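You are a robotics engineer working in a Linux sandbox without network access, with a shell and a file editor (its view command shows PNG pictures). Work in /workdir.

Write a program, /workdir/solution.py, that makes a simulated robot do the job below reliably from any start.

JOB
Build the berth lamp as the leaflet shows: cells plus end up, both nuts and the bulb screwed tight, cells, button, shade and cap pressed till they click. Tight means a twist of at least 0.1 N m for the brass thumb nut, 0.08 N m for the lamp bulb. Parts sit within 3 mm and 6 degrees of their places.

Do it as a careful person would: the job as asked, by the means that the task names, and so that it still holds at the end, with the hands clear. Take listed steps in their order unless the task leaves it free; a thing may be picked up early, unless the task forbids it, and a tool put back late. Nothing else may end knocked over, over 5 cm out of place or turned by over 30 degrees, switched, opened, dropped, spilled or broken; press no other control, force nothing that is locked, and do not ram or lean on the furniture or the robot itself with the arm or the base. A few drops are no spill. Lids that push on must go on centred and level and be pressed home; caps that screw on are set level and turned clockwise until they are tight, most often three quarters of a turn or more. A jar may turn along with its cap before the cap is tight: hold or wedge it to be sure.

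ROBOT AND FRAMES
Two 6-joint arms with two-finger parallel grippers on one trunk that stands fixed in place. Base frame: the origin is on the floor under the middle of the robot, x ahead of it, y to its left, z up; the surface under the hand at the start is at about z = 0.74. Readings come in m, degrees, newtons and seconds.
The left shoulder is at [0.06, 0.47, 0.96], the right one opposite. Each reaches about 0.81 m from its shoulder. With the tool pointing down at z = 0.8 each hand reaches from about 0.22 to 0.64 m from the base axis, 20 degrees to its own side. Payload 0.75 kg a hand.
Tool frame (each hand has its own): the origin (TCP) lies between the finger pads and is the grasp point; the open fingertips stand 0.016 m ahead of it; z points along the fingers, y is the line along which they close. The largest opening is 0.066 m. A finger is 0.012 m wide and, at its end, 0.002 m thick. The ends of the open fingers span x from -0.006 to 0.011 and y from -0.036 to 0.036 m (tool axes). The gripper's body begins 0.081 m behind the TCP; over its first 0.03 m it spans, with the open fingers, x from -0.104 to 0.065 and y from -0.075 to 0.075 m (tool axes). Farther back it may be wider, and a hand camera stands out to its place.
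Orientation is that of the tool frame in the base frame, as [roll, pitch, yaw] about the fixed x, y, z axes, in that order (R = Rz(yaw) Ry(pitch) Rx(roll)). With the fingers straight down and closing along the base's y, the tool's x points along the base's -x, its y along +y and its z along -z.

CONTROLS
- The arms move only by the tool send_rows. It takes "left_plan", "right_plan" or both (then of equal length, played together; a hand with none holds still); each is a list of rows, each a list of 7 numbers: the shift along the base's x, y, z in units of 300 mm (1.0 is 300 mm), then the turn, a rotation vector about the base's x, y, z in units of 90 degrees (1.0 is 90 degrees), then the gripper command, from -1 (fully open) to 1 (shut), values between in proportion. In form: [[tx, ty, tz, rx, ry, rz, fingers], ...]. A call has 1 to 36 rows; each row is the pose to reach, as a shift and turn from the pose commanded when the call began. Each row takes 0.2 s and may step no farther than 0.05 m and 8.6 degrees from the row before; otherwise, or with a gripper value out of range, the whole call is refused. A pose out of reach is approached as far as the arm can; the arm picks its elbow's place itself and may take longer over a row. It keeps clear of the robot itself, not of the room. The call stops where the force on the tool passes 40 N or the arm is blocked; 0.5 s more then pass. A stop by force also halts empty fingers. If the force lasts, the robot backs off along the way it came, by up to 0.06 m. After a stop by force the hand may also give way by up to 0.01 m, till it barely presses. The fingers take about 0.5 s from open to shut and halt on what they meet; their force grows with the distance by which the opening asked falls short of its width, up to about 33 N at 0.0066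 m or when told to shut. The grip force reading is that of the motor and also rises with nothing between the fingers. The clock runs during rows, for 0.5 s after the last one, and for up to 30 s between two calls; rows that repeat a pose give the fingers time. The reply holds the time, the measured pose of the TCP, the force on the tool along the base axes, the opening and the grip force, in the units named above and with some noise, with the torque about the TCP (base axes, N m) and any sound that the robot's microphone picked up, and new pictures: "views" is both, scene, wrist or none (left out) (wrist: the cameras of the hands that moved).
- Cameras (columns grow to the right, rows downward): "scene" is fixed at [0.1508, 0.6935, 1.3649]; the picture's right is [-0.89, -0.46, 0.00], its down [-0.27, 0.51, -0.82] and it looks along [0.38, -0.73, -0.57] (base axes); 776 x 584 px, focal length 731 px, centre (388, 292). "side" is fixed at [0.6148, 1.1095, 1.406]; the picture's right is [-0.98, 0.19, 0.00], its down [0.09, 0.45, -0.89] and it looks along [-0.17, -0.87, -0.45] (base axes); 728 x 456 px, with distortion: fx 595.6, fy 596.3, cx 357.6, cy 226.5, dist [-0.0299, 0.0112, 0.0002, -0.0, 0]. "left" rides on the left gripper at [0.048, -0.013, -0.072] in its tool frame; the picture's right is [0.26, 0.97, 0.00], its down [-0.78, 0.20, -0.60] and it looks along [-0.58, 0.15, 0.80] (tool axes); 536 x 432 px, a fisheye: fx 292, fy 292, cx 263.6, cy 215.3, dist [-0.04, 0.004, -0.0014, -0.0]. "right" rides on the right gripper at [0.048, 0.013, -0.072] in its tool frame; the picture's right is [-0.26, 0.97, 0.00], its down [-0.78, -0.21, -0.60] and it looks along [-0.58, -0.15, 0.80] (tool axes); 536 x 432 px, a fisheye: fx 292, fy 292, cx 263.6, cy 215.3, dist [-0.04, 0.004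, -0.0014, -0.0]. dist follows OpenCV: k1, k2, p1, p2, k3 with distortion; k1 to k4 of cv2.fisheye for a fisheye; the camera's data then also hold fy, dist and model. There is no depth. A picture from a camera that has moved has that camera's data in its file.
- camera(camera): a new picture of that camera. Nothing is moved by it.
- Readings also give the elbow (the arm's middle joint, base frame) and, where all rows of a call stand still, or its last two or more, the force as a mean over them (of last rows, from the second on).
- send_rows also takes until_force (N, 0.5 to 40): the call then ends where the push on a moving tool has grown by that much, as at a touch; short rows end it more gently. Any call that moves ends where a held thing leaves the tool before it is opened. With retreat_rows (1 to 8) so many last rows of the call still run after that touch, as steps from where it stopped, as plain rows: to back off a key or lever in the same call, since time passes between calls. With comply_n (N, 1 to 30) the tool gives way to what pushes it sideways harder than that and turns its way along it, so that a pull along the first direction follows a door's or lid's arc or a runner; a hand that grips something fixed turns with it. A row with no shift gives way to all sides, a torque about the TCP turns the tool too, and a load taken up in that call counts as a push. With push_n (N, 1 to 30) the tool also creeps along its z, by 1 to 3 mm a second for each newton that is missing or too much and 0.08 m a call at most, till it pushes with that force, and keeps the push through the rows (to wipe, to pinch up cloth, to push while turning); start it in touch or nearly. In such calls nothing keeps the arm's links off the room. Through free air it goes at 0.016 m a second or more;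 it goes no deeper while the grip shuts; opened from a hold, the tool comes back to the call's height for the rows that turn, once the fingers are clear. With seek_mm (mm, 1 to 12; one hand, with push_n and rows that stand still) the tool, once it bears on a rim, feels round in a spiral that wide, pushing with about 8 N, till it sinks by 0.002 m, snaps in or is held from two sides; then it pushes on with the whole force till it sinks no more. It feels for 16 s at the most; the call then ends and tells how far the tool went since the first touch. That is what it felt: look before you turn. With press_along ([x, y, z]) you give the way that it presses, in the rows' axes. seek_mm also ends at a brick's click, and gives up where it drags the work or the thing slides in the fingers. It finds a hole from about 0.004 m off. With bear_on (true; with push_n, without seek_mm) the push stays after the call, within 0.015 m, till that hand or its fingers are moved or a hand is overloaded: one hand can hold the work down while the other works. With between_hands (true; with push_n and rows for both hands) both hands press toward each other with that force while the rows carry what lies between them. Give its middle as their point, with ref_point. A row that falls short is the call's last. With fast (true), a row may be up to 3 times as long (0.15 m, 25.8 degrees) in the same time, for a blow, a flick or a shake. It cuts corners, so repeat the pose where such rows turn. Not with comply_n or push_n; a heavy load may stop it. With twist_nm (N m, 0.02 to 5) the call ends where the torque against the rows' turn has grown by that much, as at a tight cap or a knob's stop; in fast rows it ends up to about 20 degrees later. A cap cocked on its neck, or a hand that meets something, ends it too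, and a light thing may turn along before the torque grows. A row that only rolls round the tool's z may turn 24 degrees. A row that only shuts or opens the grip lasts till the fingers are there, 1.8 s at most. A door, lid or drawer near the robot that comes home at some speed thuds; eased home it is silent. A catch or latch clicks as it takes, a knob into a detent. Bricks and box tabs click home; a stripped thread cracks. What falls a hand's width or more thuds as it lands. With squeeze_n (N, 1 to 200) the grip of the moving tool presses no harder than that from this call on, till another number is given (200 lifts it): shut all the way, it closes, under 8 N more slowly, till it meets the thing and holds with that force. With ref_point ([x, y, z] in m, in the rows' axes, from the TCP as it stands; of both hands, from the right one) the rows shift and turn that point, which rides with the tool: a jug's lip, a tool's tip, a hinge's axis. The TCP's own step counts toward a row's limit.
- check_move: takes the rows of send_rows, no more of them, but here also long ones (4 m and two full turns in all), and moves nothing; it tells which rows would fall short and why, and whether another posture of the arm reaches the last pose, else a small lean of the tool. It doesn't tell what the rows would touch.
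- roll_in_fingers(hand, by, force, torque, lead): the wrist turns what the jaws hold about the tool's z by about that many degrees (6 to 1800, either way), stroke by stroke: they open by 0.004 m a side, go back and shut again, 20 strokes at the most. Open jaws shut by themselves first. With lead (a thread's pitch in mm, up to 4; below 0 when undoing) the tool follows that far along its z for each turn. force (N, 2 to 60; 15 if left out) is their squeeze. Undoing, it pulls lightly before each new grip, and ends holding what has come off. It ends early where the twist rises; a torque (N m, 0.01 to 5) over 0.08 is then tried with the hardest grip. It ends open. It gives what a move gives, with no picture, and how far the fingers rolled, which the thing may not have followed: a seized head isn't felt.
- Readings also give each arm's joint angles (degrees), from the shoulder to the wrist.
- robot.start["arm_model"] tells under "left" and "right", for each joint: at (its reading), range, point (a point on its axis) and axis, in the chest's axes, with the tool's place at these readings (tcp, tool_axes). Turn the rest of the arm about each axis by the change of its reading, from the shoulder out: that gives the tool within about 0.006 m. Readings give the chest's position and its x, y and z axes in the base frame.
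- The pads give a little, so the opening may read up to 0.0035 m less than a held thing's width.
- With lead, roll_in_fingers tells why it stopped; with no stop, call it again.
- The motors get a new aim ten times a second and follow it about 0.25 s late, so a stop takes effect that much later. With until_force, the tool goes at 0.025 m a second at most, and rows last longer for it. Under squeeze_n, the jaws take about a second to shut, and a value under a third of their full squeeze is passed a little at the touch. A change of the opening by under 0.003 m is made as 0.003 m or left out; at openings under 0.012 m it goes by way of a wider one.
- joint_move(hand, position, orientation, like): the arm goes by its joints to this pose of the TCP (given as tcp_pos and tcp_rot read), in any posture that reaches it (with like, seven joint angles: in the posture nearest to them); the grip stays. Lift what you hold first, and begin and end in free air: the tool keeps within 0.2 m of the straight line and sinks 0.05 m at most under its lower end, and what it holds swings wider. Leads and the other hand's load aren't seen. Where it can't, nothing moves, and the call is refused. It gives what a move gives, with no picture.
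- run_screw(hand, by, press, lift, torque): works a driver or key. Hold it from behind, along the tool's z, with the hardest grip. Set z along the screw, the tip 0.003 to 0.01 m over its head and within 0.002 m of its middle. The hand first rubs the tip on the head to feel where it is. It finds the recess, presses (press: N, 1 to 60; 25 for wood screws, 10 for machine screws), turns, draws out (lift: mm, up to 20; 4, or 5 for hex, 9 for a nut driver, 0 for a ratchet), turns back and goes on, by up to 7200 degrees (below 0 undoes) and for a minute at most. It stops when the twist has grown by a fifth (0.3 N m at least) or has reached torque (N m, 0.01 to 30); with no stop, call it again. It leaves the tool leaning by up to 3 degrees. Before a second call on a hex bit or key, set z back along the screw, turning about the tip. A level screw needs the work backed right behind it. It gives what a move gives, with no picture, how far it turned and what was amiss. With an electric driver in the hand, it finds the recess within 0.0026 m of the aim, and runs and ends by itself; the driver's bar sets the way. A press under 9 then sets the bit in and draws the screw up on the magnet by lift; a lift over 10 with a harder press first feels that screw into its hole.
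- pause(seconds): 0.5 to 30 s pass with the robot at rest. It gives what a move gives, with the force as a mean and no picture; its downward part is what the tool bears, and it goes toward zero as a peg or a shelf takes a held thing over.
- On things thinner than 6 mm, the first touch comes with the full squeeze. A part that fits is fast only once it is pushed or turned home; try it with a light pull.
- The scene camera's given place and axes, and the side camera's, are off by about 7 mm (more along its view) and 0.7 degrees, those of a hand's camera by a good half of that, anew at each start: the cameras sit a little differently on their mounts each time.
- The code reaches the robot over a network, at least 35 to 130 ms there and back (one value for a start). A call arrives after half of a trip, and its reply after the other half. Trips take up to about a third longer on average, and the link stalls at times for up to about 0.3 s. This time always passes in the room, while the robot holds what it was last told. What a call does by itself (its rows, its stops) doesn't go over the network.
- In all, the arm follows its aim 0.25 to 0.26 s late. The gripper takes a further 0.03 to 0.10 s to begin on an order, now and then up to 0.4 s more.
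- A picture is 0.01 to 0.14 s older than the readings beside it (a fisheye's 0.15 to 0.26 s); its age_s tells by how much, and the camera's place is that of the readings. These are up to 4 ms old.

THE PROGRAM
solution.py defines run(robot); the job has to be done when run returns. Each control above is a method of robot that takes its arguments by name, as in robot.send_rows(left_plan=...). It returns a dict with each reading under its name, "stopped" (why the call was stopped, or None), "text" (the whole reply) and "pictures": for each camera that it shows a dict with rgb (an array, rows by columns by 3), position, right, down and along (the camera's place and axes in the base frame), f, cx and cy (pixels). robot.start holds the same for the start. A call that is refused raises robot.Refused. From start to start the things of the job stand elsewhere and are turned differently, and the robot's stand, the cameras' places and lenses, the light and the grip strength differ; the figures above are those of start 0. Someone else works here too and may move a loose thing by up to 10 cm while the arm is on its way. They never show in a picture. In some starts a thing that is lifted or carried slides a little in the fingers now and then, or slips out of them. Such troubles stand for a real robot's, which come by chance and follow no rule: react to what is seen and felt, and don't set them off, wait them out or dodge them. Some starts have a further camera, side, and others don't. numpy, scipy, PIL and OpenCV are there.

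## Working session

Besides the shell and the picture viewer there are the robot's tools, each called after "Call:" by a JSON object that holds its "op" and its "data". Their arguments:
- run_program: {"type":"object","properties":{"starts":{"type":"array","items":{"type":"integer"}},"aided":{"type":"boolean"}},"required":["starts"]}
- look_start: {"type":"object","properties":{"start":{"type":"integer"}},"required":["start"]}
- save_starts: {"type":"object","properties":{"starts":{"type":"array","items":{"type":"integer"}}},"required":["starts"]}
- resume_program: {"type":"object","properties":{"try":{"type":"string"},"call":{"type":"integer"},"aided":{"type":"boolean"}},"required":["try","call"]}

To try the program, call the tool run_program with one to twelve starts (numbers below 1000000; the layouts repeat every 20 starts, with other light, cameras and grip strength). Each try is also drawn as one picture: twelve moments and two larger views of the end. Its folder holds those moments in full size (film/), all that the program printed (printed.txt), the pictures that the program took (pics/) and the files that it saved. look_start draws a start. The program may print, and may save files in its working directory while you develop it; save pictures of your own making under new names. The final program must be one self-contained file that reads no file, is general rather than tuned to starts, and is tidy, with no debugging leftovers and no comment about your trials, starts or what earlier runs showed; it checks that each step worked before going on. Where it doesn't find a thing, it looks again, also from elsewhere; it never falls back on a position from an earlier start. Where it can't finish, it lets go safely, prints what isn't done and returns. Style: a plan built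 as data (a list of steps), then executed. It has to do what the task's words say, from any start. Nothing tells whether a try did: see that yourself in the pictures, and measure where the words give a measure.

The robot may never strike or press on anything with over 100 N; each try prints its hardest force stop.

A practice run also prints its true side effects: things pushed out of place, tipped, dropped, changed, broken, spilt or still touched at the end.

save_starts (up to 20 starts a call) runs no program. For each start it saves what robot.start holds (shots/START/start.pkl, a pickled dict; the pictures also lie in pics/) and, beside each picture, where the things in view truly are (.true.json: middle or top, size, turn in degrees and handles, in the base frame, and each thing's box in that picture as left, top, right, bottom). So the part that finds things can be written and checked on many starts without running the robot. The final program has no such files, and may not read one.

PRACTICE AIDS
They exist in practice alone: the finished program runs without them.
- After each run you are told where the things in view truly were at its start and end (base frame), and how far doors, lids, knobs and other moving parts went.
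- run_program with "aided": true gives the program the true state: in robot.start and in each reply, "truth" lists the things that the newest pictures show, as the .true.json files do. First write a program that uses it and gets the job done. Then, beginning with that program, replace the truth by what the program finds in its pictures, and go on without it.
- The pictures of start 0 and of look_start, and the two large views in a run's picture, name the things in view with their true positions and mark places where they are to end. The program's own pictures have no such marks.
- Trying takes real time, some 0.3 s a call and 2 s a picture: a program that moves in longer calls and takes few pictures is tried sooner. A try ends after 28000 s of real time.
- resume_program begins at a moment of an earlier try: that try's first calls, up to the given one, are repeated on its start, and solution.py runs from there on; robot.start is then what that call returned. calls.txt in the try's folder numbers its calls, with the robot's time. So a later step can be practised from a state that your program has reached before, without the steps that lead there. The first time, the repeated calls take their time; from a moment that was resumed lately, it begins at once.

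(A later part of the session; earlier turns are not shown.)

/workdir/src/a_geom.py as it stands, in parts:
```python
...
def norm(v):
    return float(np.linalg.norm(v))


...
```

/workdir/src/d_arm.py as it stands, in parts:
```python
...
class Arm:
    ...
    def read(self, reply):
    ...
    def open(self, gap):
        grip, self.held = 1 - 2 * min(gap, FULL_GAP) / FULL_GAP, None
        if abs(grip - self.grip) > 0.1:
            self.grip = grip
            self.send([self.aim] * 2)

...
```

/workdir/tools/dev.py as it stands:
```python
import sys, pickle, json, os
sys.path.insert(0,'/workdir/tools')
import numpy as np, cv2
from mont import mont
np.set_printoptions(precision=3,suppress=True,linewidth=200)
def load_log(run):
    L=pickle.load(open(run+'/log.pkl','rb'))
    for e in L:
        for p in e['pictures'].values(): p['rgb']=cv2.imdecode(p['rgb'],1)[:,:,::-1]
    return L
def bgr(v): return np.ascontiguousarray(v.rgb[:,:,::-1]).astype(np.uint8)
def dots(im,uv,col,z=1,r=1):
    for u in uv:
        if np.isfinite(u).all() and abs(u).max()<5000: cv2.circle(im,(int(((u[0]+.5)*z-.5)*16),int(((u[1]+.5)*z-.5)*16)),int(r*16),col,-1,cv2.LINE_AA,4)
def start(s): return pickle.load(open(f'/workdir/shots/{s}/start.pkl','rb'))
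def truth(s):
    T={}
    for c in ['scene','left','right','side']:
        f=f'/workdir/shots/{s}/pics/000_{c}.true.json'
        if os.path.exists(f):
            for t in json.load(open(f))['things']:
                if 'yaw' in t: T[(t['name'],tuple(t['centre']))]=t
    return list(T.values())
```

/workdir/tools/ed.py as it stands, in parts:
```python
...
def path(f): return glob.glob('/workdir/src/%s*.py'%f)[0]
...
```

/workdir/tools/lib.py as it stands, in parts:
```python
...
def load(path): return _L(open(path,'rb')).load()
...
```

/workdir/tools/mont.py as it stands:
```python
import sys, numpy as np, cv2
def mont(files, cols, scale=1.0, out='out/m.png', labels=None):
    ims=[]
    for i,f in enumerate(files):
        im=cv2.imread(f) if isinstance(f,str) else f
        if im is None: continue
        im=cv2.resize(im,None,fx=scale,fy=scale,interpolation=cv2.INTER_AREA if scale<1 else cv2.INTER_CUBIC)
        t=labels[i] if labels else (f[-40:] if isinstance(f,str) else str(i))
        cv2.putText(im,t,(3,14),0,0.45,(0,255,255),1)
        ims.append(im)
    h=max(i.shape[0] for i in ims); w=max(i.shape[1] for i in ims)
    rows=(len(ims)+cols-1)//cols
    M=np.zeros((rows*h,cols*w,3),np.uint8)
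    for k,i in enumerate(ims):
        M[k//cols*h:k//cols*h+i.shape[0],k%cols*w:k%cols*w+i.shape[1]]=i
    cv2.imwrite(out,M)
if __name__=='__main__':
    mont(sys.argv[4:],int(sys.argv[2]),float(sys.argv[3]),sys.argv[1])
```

```bash
cd /workdir && cat /tmp/a.py && ls runs | grep '^040' && cmp solution.py out/solution_040.py && echo same && ls runs/040_start160 && ls runs/040_start160/film && ls runs/040_start160/pics | wc -l
```

```text
exec(open('/workdir/tools/lib.py').read())
# the last picture at the lamp before the plate first shows in the fingers
ims=[];lab=[];ends=[];elab=[]
for run in sorted(glob.glob('runs/040_start1*')):
    fs=sorted((f for f in glob.glob(run+'/pics/*.png') if f.endswith(('left.png','right.png')) and not os.path.basename(f).startswith('000')),key=lambda f:int(os.path.basename(f).split('_')[0]))
    pos=np.array([json.load(open(f[:-4]+'.json'))['position'] for f in fs])
    at=(np.linalg.norm(pos[:,:2]-[0.33,0.02],axis=1)<0.085)&(pos[:,2]<0.95)
    def green(f):
        im=cv2.imread(f)[120:300,200:340].astype(float)+4
        return ((im[...,1]>1.55*im[...,2])&(im[...,1]>1.3*im[...,0])).mean()
    first=next(k for k in range(len(fs)) if at[k] and green(fs[k])>0.15)
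    k=first
    while at[k]: k-=1
    while not at[k]: k-=1
    v=View(picture(fs[k])); c=v.project(np.array([0.33,0.02,0.8])).astype(int); r=135
    im=cv2.copyMakeBorder(cv2.imread(fs[k]),200,200,200,200,cv2.BORDER_CONSTANT)[c[1]+200-r:c[1]+200+r,c[0]+200-r:c[0]+200+r]
    ims.append(cv2.resize((255*(im/255.)**0.7).astype(np.uint8),(330,330),interpolation=cv2.INTER_CUBIC)); lab.append(run[-3:]+' '+os.path.basename(fs[k]))
    film=cv2.imread(run+'/film.png'); ends.append(cv2.resize(film[600:1000,54:586],(330,248))); elab.append(run[-3:])
mont(ims,4,1.0,'out/cells.png',lab); mont(ends,4,1.0,'out/ends.png',elab)
040_start151
040_start160
040_start161
040_start162
040_start163
040_start164
040_start165
040_start166
040_start168
040_start169
040_start171
040_start175
same
calls.txt
film
film.png
pics
printed.txt
solution.py
00_0s.png
01_62s.png
02_118s.png
03_192s.png
04_266s.png
05_413s.png
06_570s.png
07_825s.png
08_965s.png
09_1188s.png
10_1387s.png
11_1621s.png
280
```

```bash
cd /workdir && sed -n 1,120p tools/verify.py
```

```text
# close-ups of the cells (last picture at the lamp before the plate is fetched) and of the nuts (other hand's view at the shade)
exec(open('/workdir/tools/lib.py').read())
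what=sys.argv[1]; ims=[];lab=[]
for run in sys.argv[2:]:
    fs=sorted((f for f in glob.glob(run+'/pics/*.png') if f.endswith(('left.png','right.png')) and not os.path.basename(f).startswith('000')),key=lambda f:int(os.path.basename(f).split('_')[0]))
    P=[json.load(open(f[:-4]+'.json')) for f in fs]
    pos=np.array([p['position'] for p in P]); al=np.array([p['along'] for p in P])
    aim=pos+al*((0.78-pos[:,2])/al[:,2])[:,None]
    at=(np.linalg.norm(pos[:,:2]-[0.33,0.02],axis=1)<0.085)&(pos[:,2]<0.95)
    blocks=[];k=0
    while k<len(fs):
        if at[k]:
            j=k
            while j+1<len(fs) and at[j+1]: j+=1
            blocks.append((k,j)); k=j
        k+=1
    if what=='cells':
        first=next(k for k in range(12,len(fs)) if at[max(k-3,0):k].any() and not at[k] and norm(aim[k,:2]-[0.6,0.17])<0.075 and sum(b[1]<k for b in blocks)>=3)
        k=max(j for _,j in blocks if j<first)
    else:
        k=max(k for k in range(len(fs)) if fs[k].endswith('left.png'))
        while fs[k-2].endswith('left.png'): k-=2
    v=View(picture(fs[k])); c=v.project(np.array([0.33,0.02,0.8])).astype(int); r=125 if what=='cells' else 100
    im=cv2.copyMakeBorder(cv2.imread(fs[k]),200,200,200,200,cv2.BORDER_CONSTANT)[c[1]+200-r:c[1]+200+r,c[0]+200-r:c[0]+200+r]
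    im=(255*(im/255.)**0.7).astype(np.uint8)
    ims.append(cv2.resize(im,(390,390),interpolation=cv2.INTER_CUBIC)); lab.append(run.split('start')[-1]+' '+os.path.basename(fs[k]))
mont(ims,4,1.0,f'out/{what}.png',lab)
```

```bash
cd /workdir && export OPENBLAS_NUM_THREADS=1 && rm -f out/cells.png out/ends.png && cat > /tmp/b.py <<'EOF'
exec(open('/workdir/tools/lib.py').read())
ims=[];lab=[];ends=[];elab=[]
for run in sorted(glob.glob('runs/040_start1*')):
    fs=sorted((f for f in glob.glob(run+'/pics/*.png') if f.endswith(('left.png','right.png')) and not os.path.basename(f).startswith('000')),key=lambda f:int(os.path.basename(f).split('_')[0]))
    pos=np.array([json.load(open(f[:-4]+'.json'))['position'] for f in fs])
    at=(np.linalg.norm(pos[:,:2]-[0.33,0.02],axis=1)<0.085)&(pos[:,2]<0.95)
    blocks=[];k=0
    while k<len(fs):
        if at[k]:
            j=k
            while j+1<len(fs) and at[j+1]: j+=1
            blocks.append((k,j)); k=j
        k+=1
    def green(f):
        im=cv2.imread(f)[120:300,200:340].astype(float)+4
        return ((im[...,1]>1.55*im[...,2])&(im[...,1]>1.3*im[...,0])).mean()
    g=[max(green(fs[k]) for k in range(a,b+1)) for a,b in blocks]
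    print(run,[(a,b,round(x,2)) for (a,b),x in zip(blocks,g)][:10])
    n=next((i for i in range(3,len(blocks)) if g[i]>0.15),min(4,len(blocks)-1))
    k=blocks[n-1][1]
    im=cv2.imread(fs[k])
    ims.append(cv2.resize((255*(im/255.)**0.7).astype(np.uint8),(480,387),interpolation=cv2.INTER_AREA)); lab.append('040/'+run[-3:]+' '+os.path.basename(fs[k]))
    film=cv2.imread(run+'/film.png'); ends.append(cv2.resize(film[600:1000,54:586],(440,331))); elab.append('040/'+run[-3:])
mont(ims,4,1.0,'out/cells.png',lab); mont(ends,4,1.0,'out/ends.png',elab)
EOF
python /tmp/b.py && ls -l out/cells.png out/ends.png
```

```text
runs/040_start151 [(12, 12, np.float64(0.0)), (16, 19, np.float64(0.02)), (27, 30, np.float64(0.02)), (38, 41, np.float64(0.01)), (45, 49, np.float64(0.24)), (60, 70, np.float64(0.15)), (92, 92, np.float64(0.0)), (105, 105, np.float64(0.15)), (114, 119, np.float64(0.14)), (127, 130, np.float64(0.0))]
runs/040_start160 [(17, 17, np.float64(0.0)), (21, 24, np.float64(0.02)), (28, 33, np.float64(0.02)), (41, 46, np.float64(0.01)), (50, 53, np.float64(0.32)), (64, 73, np.float64(0.23)), (86, 86, np.float64(0.08)), (92, 92, np.float64(0.2)), (101, 106, np.float64(0.11)), (110, 113, np.float64(0.0))]
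runs/040_start161 [(13, 13, np.float64(0.05)), (24, 27, np.float64(0.03)), (31, 34, np.float64(0.01)), (51, 55, np.float64(0.29)), (63, 72, np.float64(0.16)), (95, 95, np.float64(0.19)), (103, 109, np.float64(0.14)), (116, 119, np.float64(0.0))]
runs/040_start162 [(12, 12, np.float64(0.0)), (20, 23, np.float64(0.02)), (31, 34, np.float64(0.02)), (42, 45, np.float64(0.01)), (49, 53, np.float64(0.25)), (61, 71, np.float64(0.17)), (85, 85, np.float64(0.1)), (87, 89, np.float64(0.15)), (98, 103, np.float64(0.15)), (115, 118, np.float64(0.0))]
runs/040_start163 [(11, 11, np.float64(0.02)), (18, 18, np.float64(0.0)), (22, 27, np.float64(0.02)), (31, 34, np.float64(0.02)), (42, 45, np.float64(0.01)), (49, 53, np.float64(0.22)), (61, 71, np.float64(0.16)), (93, 93, np.float64(0.14)), (102, 107, np.float64(0.1)), (111, 114, np.float64(0.0))]
runs/040_start164 [(17, 17, np.float64(0.0)), (25, 28, np.float64(0.03)), (38, 43, np.float64(0.02)), (51, 54, np.float64(0.01)), (58, 62, np.float64(0.3)), (66, 76, np.float64(0.19)), (88, 98, np.float64(0.19)), (107, 112, np.float64(0.08)), (116, 119, np.float64(0.0)), (128, 128, np.float64(0.0))]
runs/040_start165 [(13, 13, np.float64(0.03)), (20, 20, np.float64(0.0)), (24, 29, np.float64(0.03)), (33, 36, np.float64(0.02)), (44, 47, np.float64(0.01)), (51, 55, np.float64(0.27)), (59, 69, np.float64(0.18)), (82, 83, np.float64(0.07)), (85, 87, np.float64(0.16)), (100, 105, np.float64(0.13))]
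runs/040_start166 [(12, 12, np.float64(0.09)), (17, 17, np.float64(0.03)), (24, 24, np.float64(0.0)), (28, 31, np.float64(0.02)), (35, 38, np.float64(0.03)), (49, 52, np.float64(0.01)), (56, 60, np.float64(0.22)), (68, 78, np.float64(0.16)), (90, 100, np.float64(0.13)), (108, 114, np.float64(0.11))]
runs/040_start168 [(11, 13, np.float64(0.05)), (18, 18, np.float64(0.0)), (22, 27, np.float64(0.02)), (38, 41, np.float64(0.01)), (49, 52, np.float64(0.01)), (56, 60, np.float64(0.26)), (75, 85, np.float64(0.18)), (97, 100, np.float64(0.05)), (102, 107, np.float64(0.16)), (116, 121, np.float64(0.11))]
runs/040_start169 [(12, 12, np.float64(0.0)), (16, 19, np.float64(0.02)), (31, 34, np.float64(0.02)), (42, 45, np.float64(0.01)), (49, 53, np.float64(0.27)), (61, 71, np.float64(0.16)), (93, 93, np.float64(0.15)), (102, 107, np.float64(0.11)), (111, 114, np.float64(0.0))]
runs/040_start171 [(15, 15, np.float64(0.0)), (19, 24, np.float64(0.02)), (32, 35, np.float64(0.02)), (43, 46, np.float64(0.01)), (50, 54, np.float64(0.29)), (64, 74, np.float64(0.19)), (96, 96, np.float64(0.18)), (105, 110, np.float64(0.12)), (118, 121, np.float64(0.0)), (128, 128, np.float64(0.0))]
runs/040_start175 [(10, 12, np.float64(0.17)), (22, 22, np.float64(0.0)), (26, 26, np.float64(0.0)), (30, 47, np.float64(0.05)), (55, 58, np.float64(0.03)), (68, 71, np.float64(0.0)), (75, 79, np.float64(0.2)), (87, 97, np.float64(0.14)), (119, 119, np.float64(0.14)), (128, 133, np.float64(0.07))]
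-rw-r--r-- 1 agent agent 2889246 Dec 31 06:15 out/cells.png
-rw-r--r-- 1 agent agent 1926158 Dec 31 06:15 out/ends.png
```

View /workdir/out/cells.png

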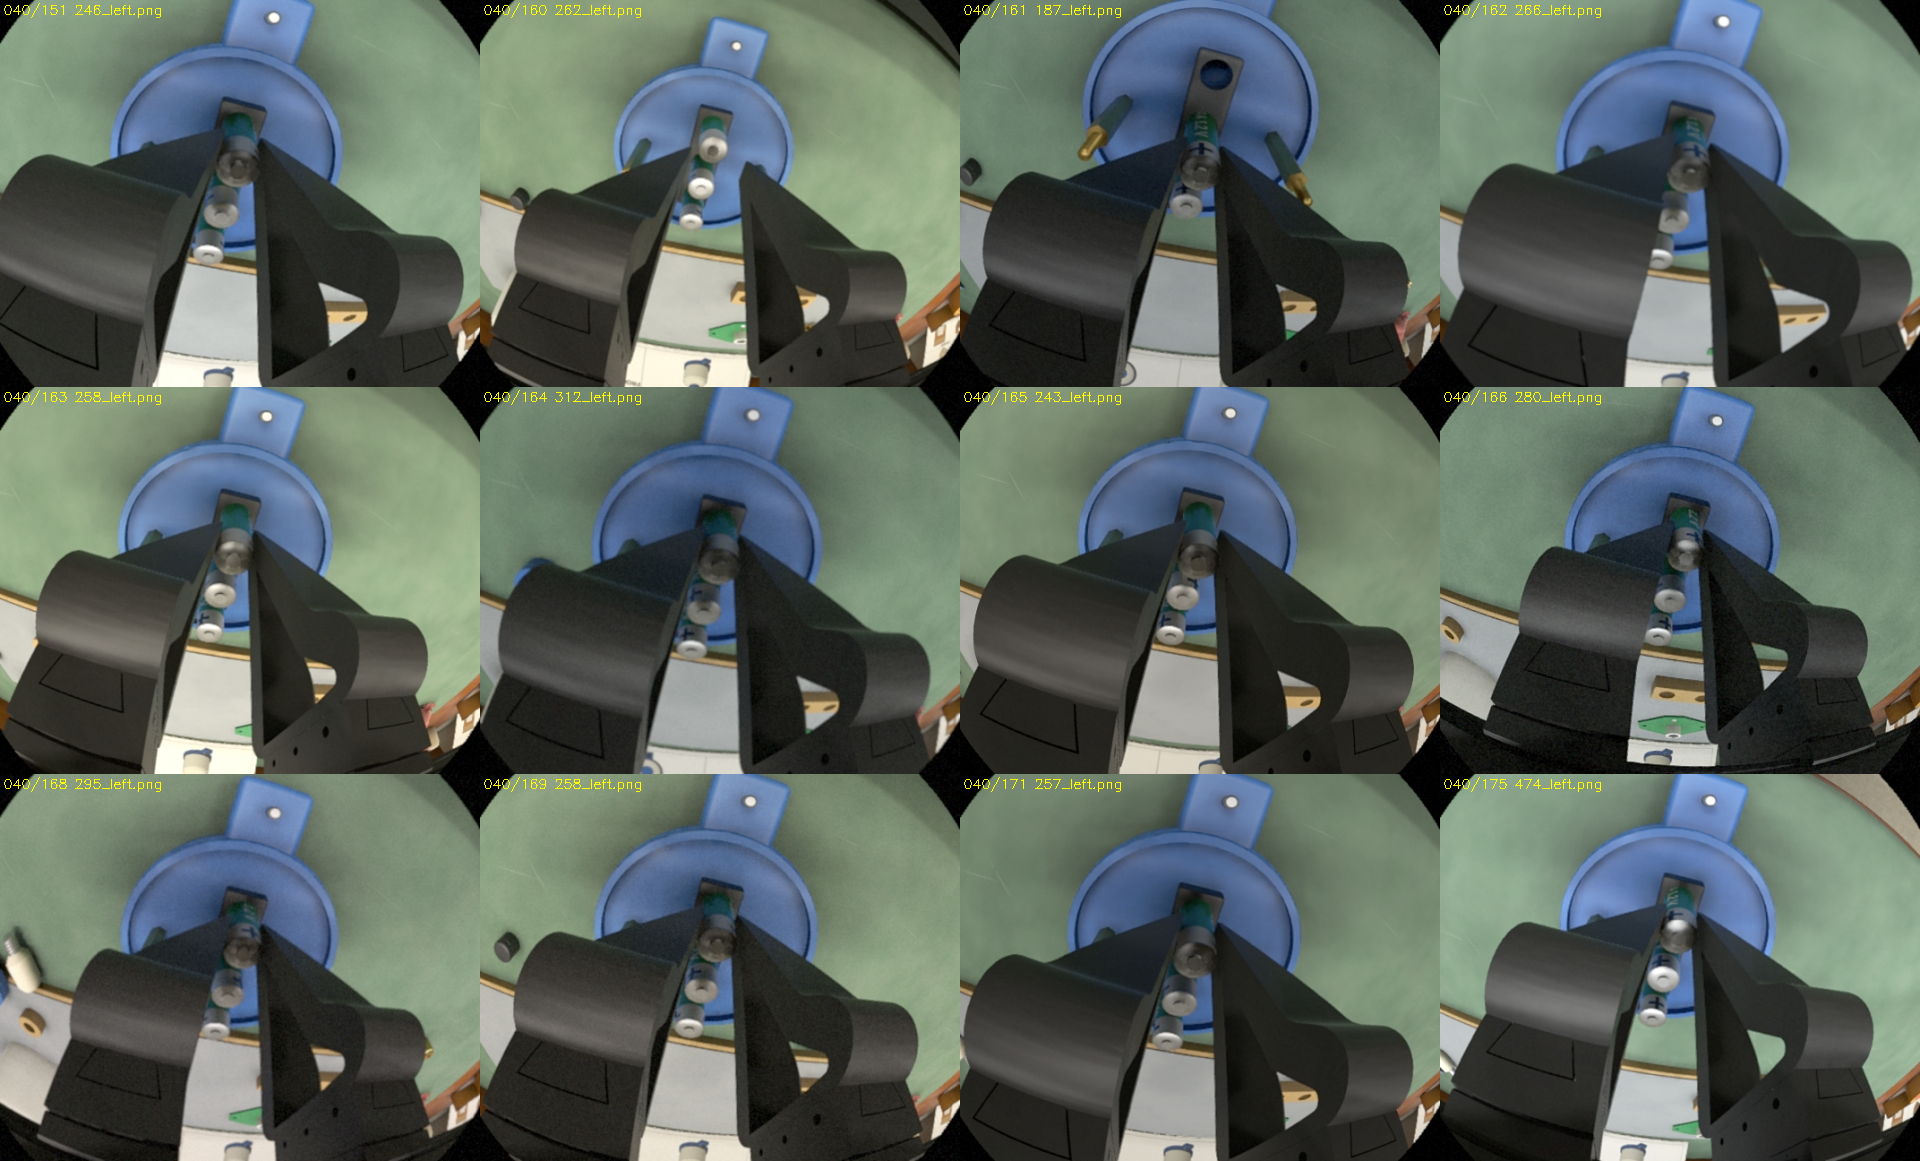

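View /workdir/out/ends.png

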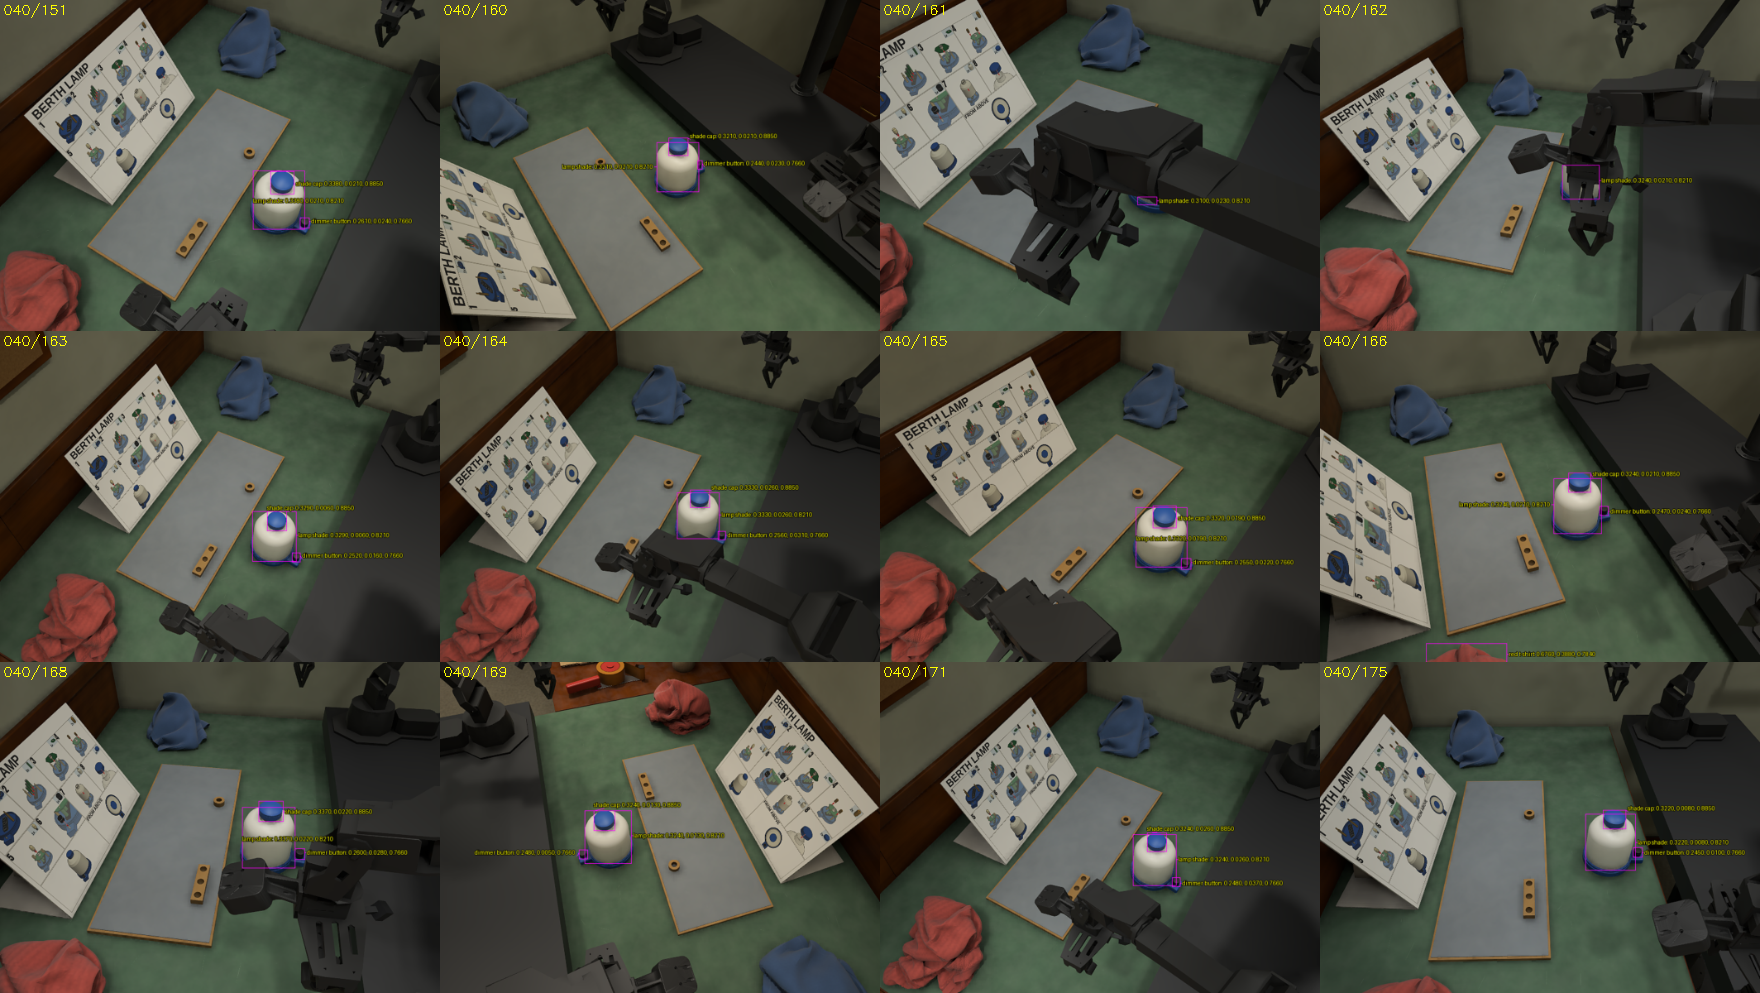

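```bash
cd /workdir && export OPENBLAS_NUM_THREADS=1 && cat > /tmp/c.py <<'EOF'
exec(open('/workdir/tools/lib.py').read())
def pics(run): return sorted((f for f in glob.glob(run+'/pics/*.png') if f.endswith(('left.png','right.png')) and not os.path.basename(f).startswith('000')),key=lambda f:int(os.path.basename(f).split('_')[0]))
ims=[];lab=[]
def add(im,l): ims.append(cv2.resize((255*(im/255.)**0.7).astype(np.uint8),(480,387),interpolation=cv2.INTER_AREA)); lab.append(l)
fs=pics('runs/040_start161')
for k in (42,43,44,45,46,47): add(cv2.imread(fs[k]),'161 '+os.path.basename(fs[k]))
for s in ('161','162'):
    run='runs/040_start'+s; fs=pics(run)
    for f in fs[-2:]: add(cv2.imread(f),s+' '+os.path.basename(f))
    add(cv2.imread(run+'/film.png')[600:1000,640:1280],s+' end, second view')
mont(ims,4,1.0,'out/rest.png',lab)
EOF
python /tmp/c.py; for s in 161 162; do echo "== $s"; tail -n 16 runs/040_start$s/printed.txt; done
```

```text
== 161
The lamp is built.
== 162
The lamp is built.
```

View /workdir/out/rest.png

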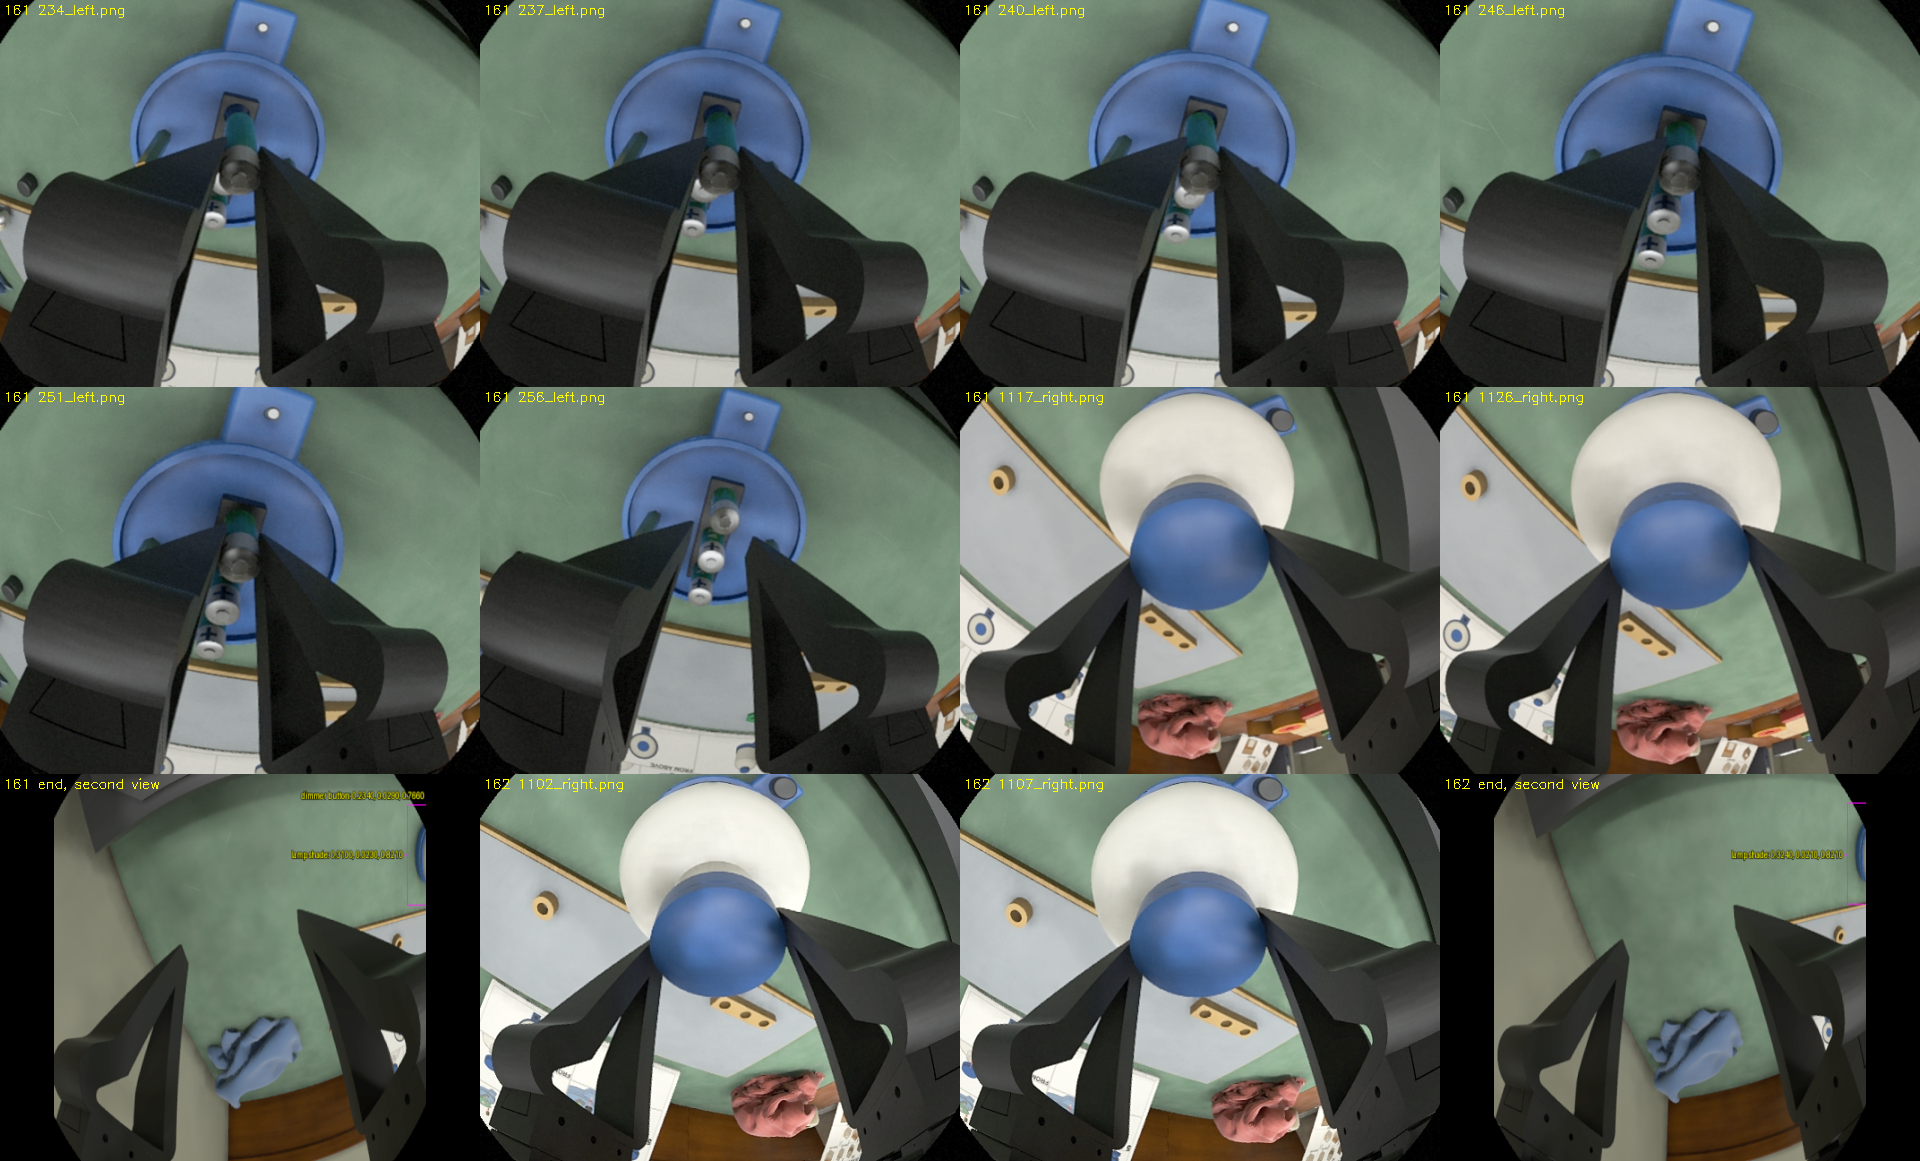

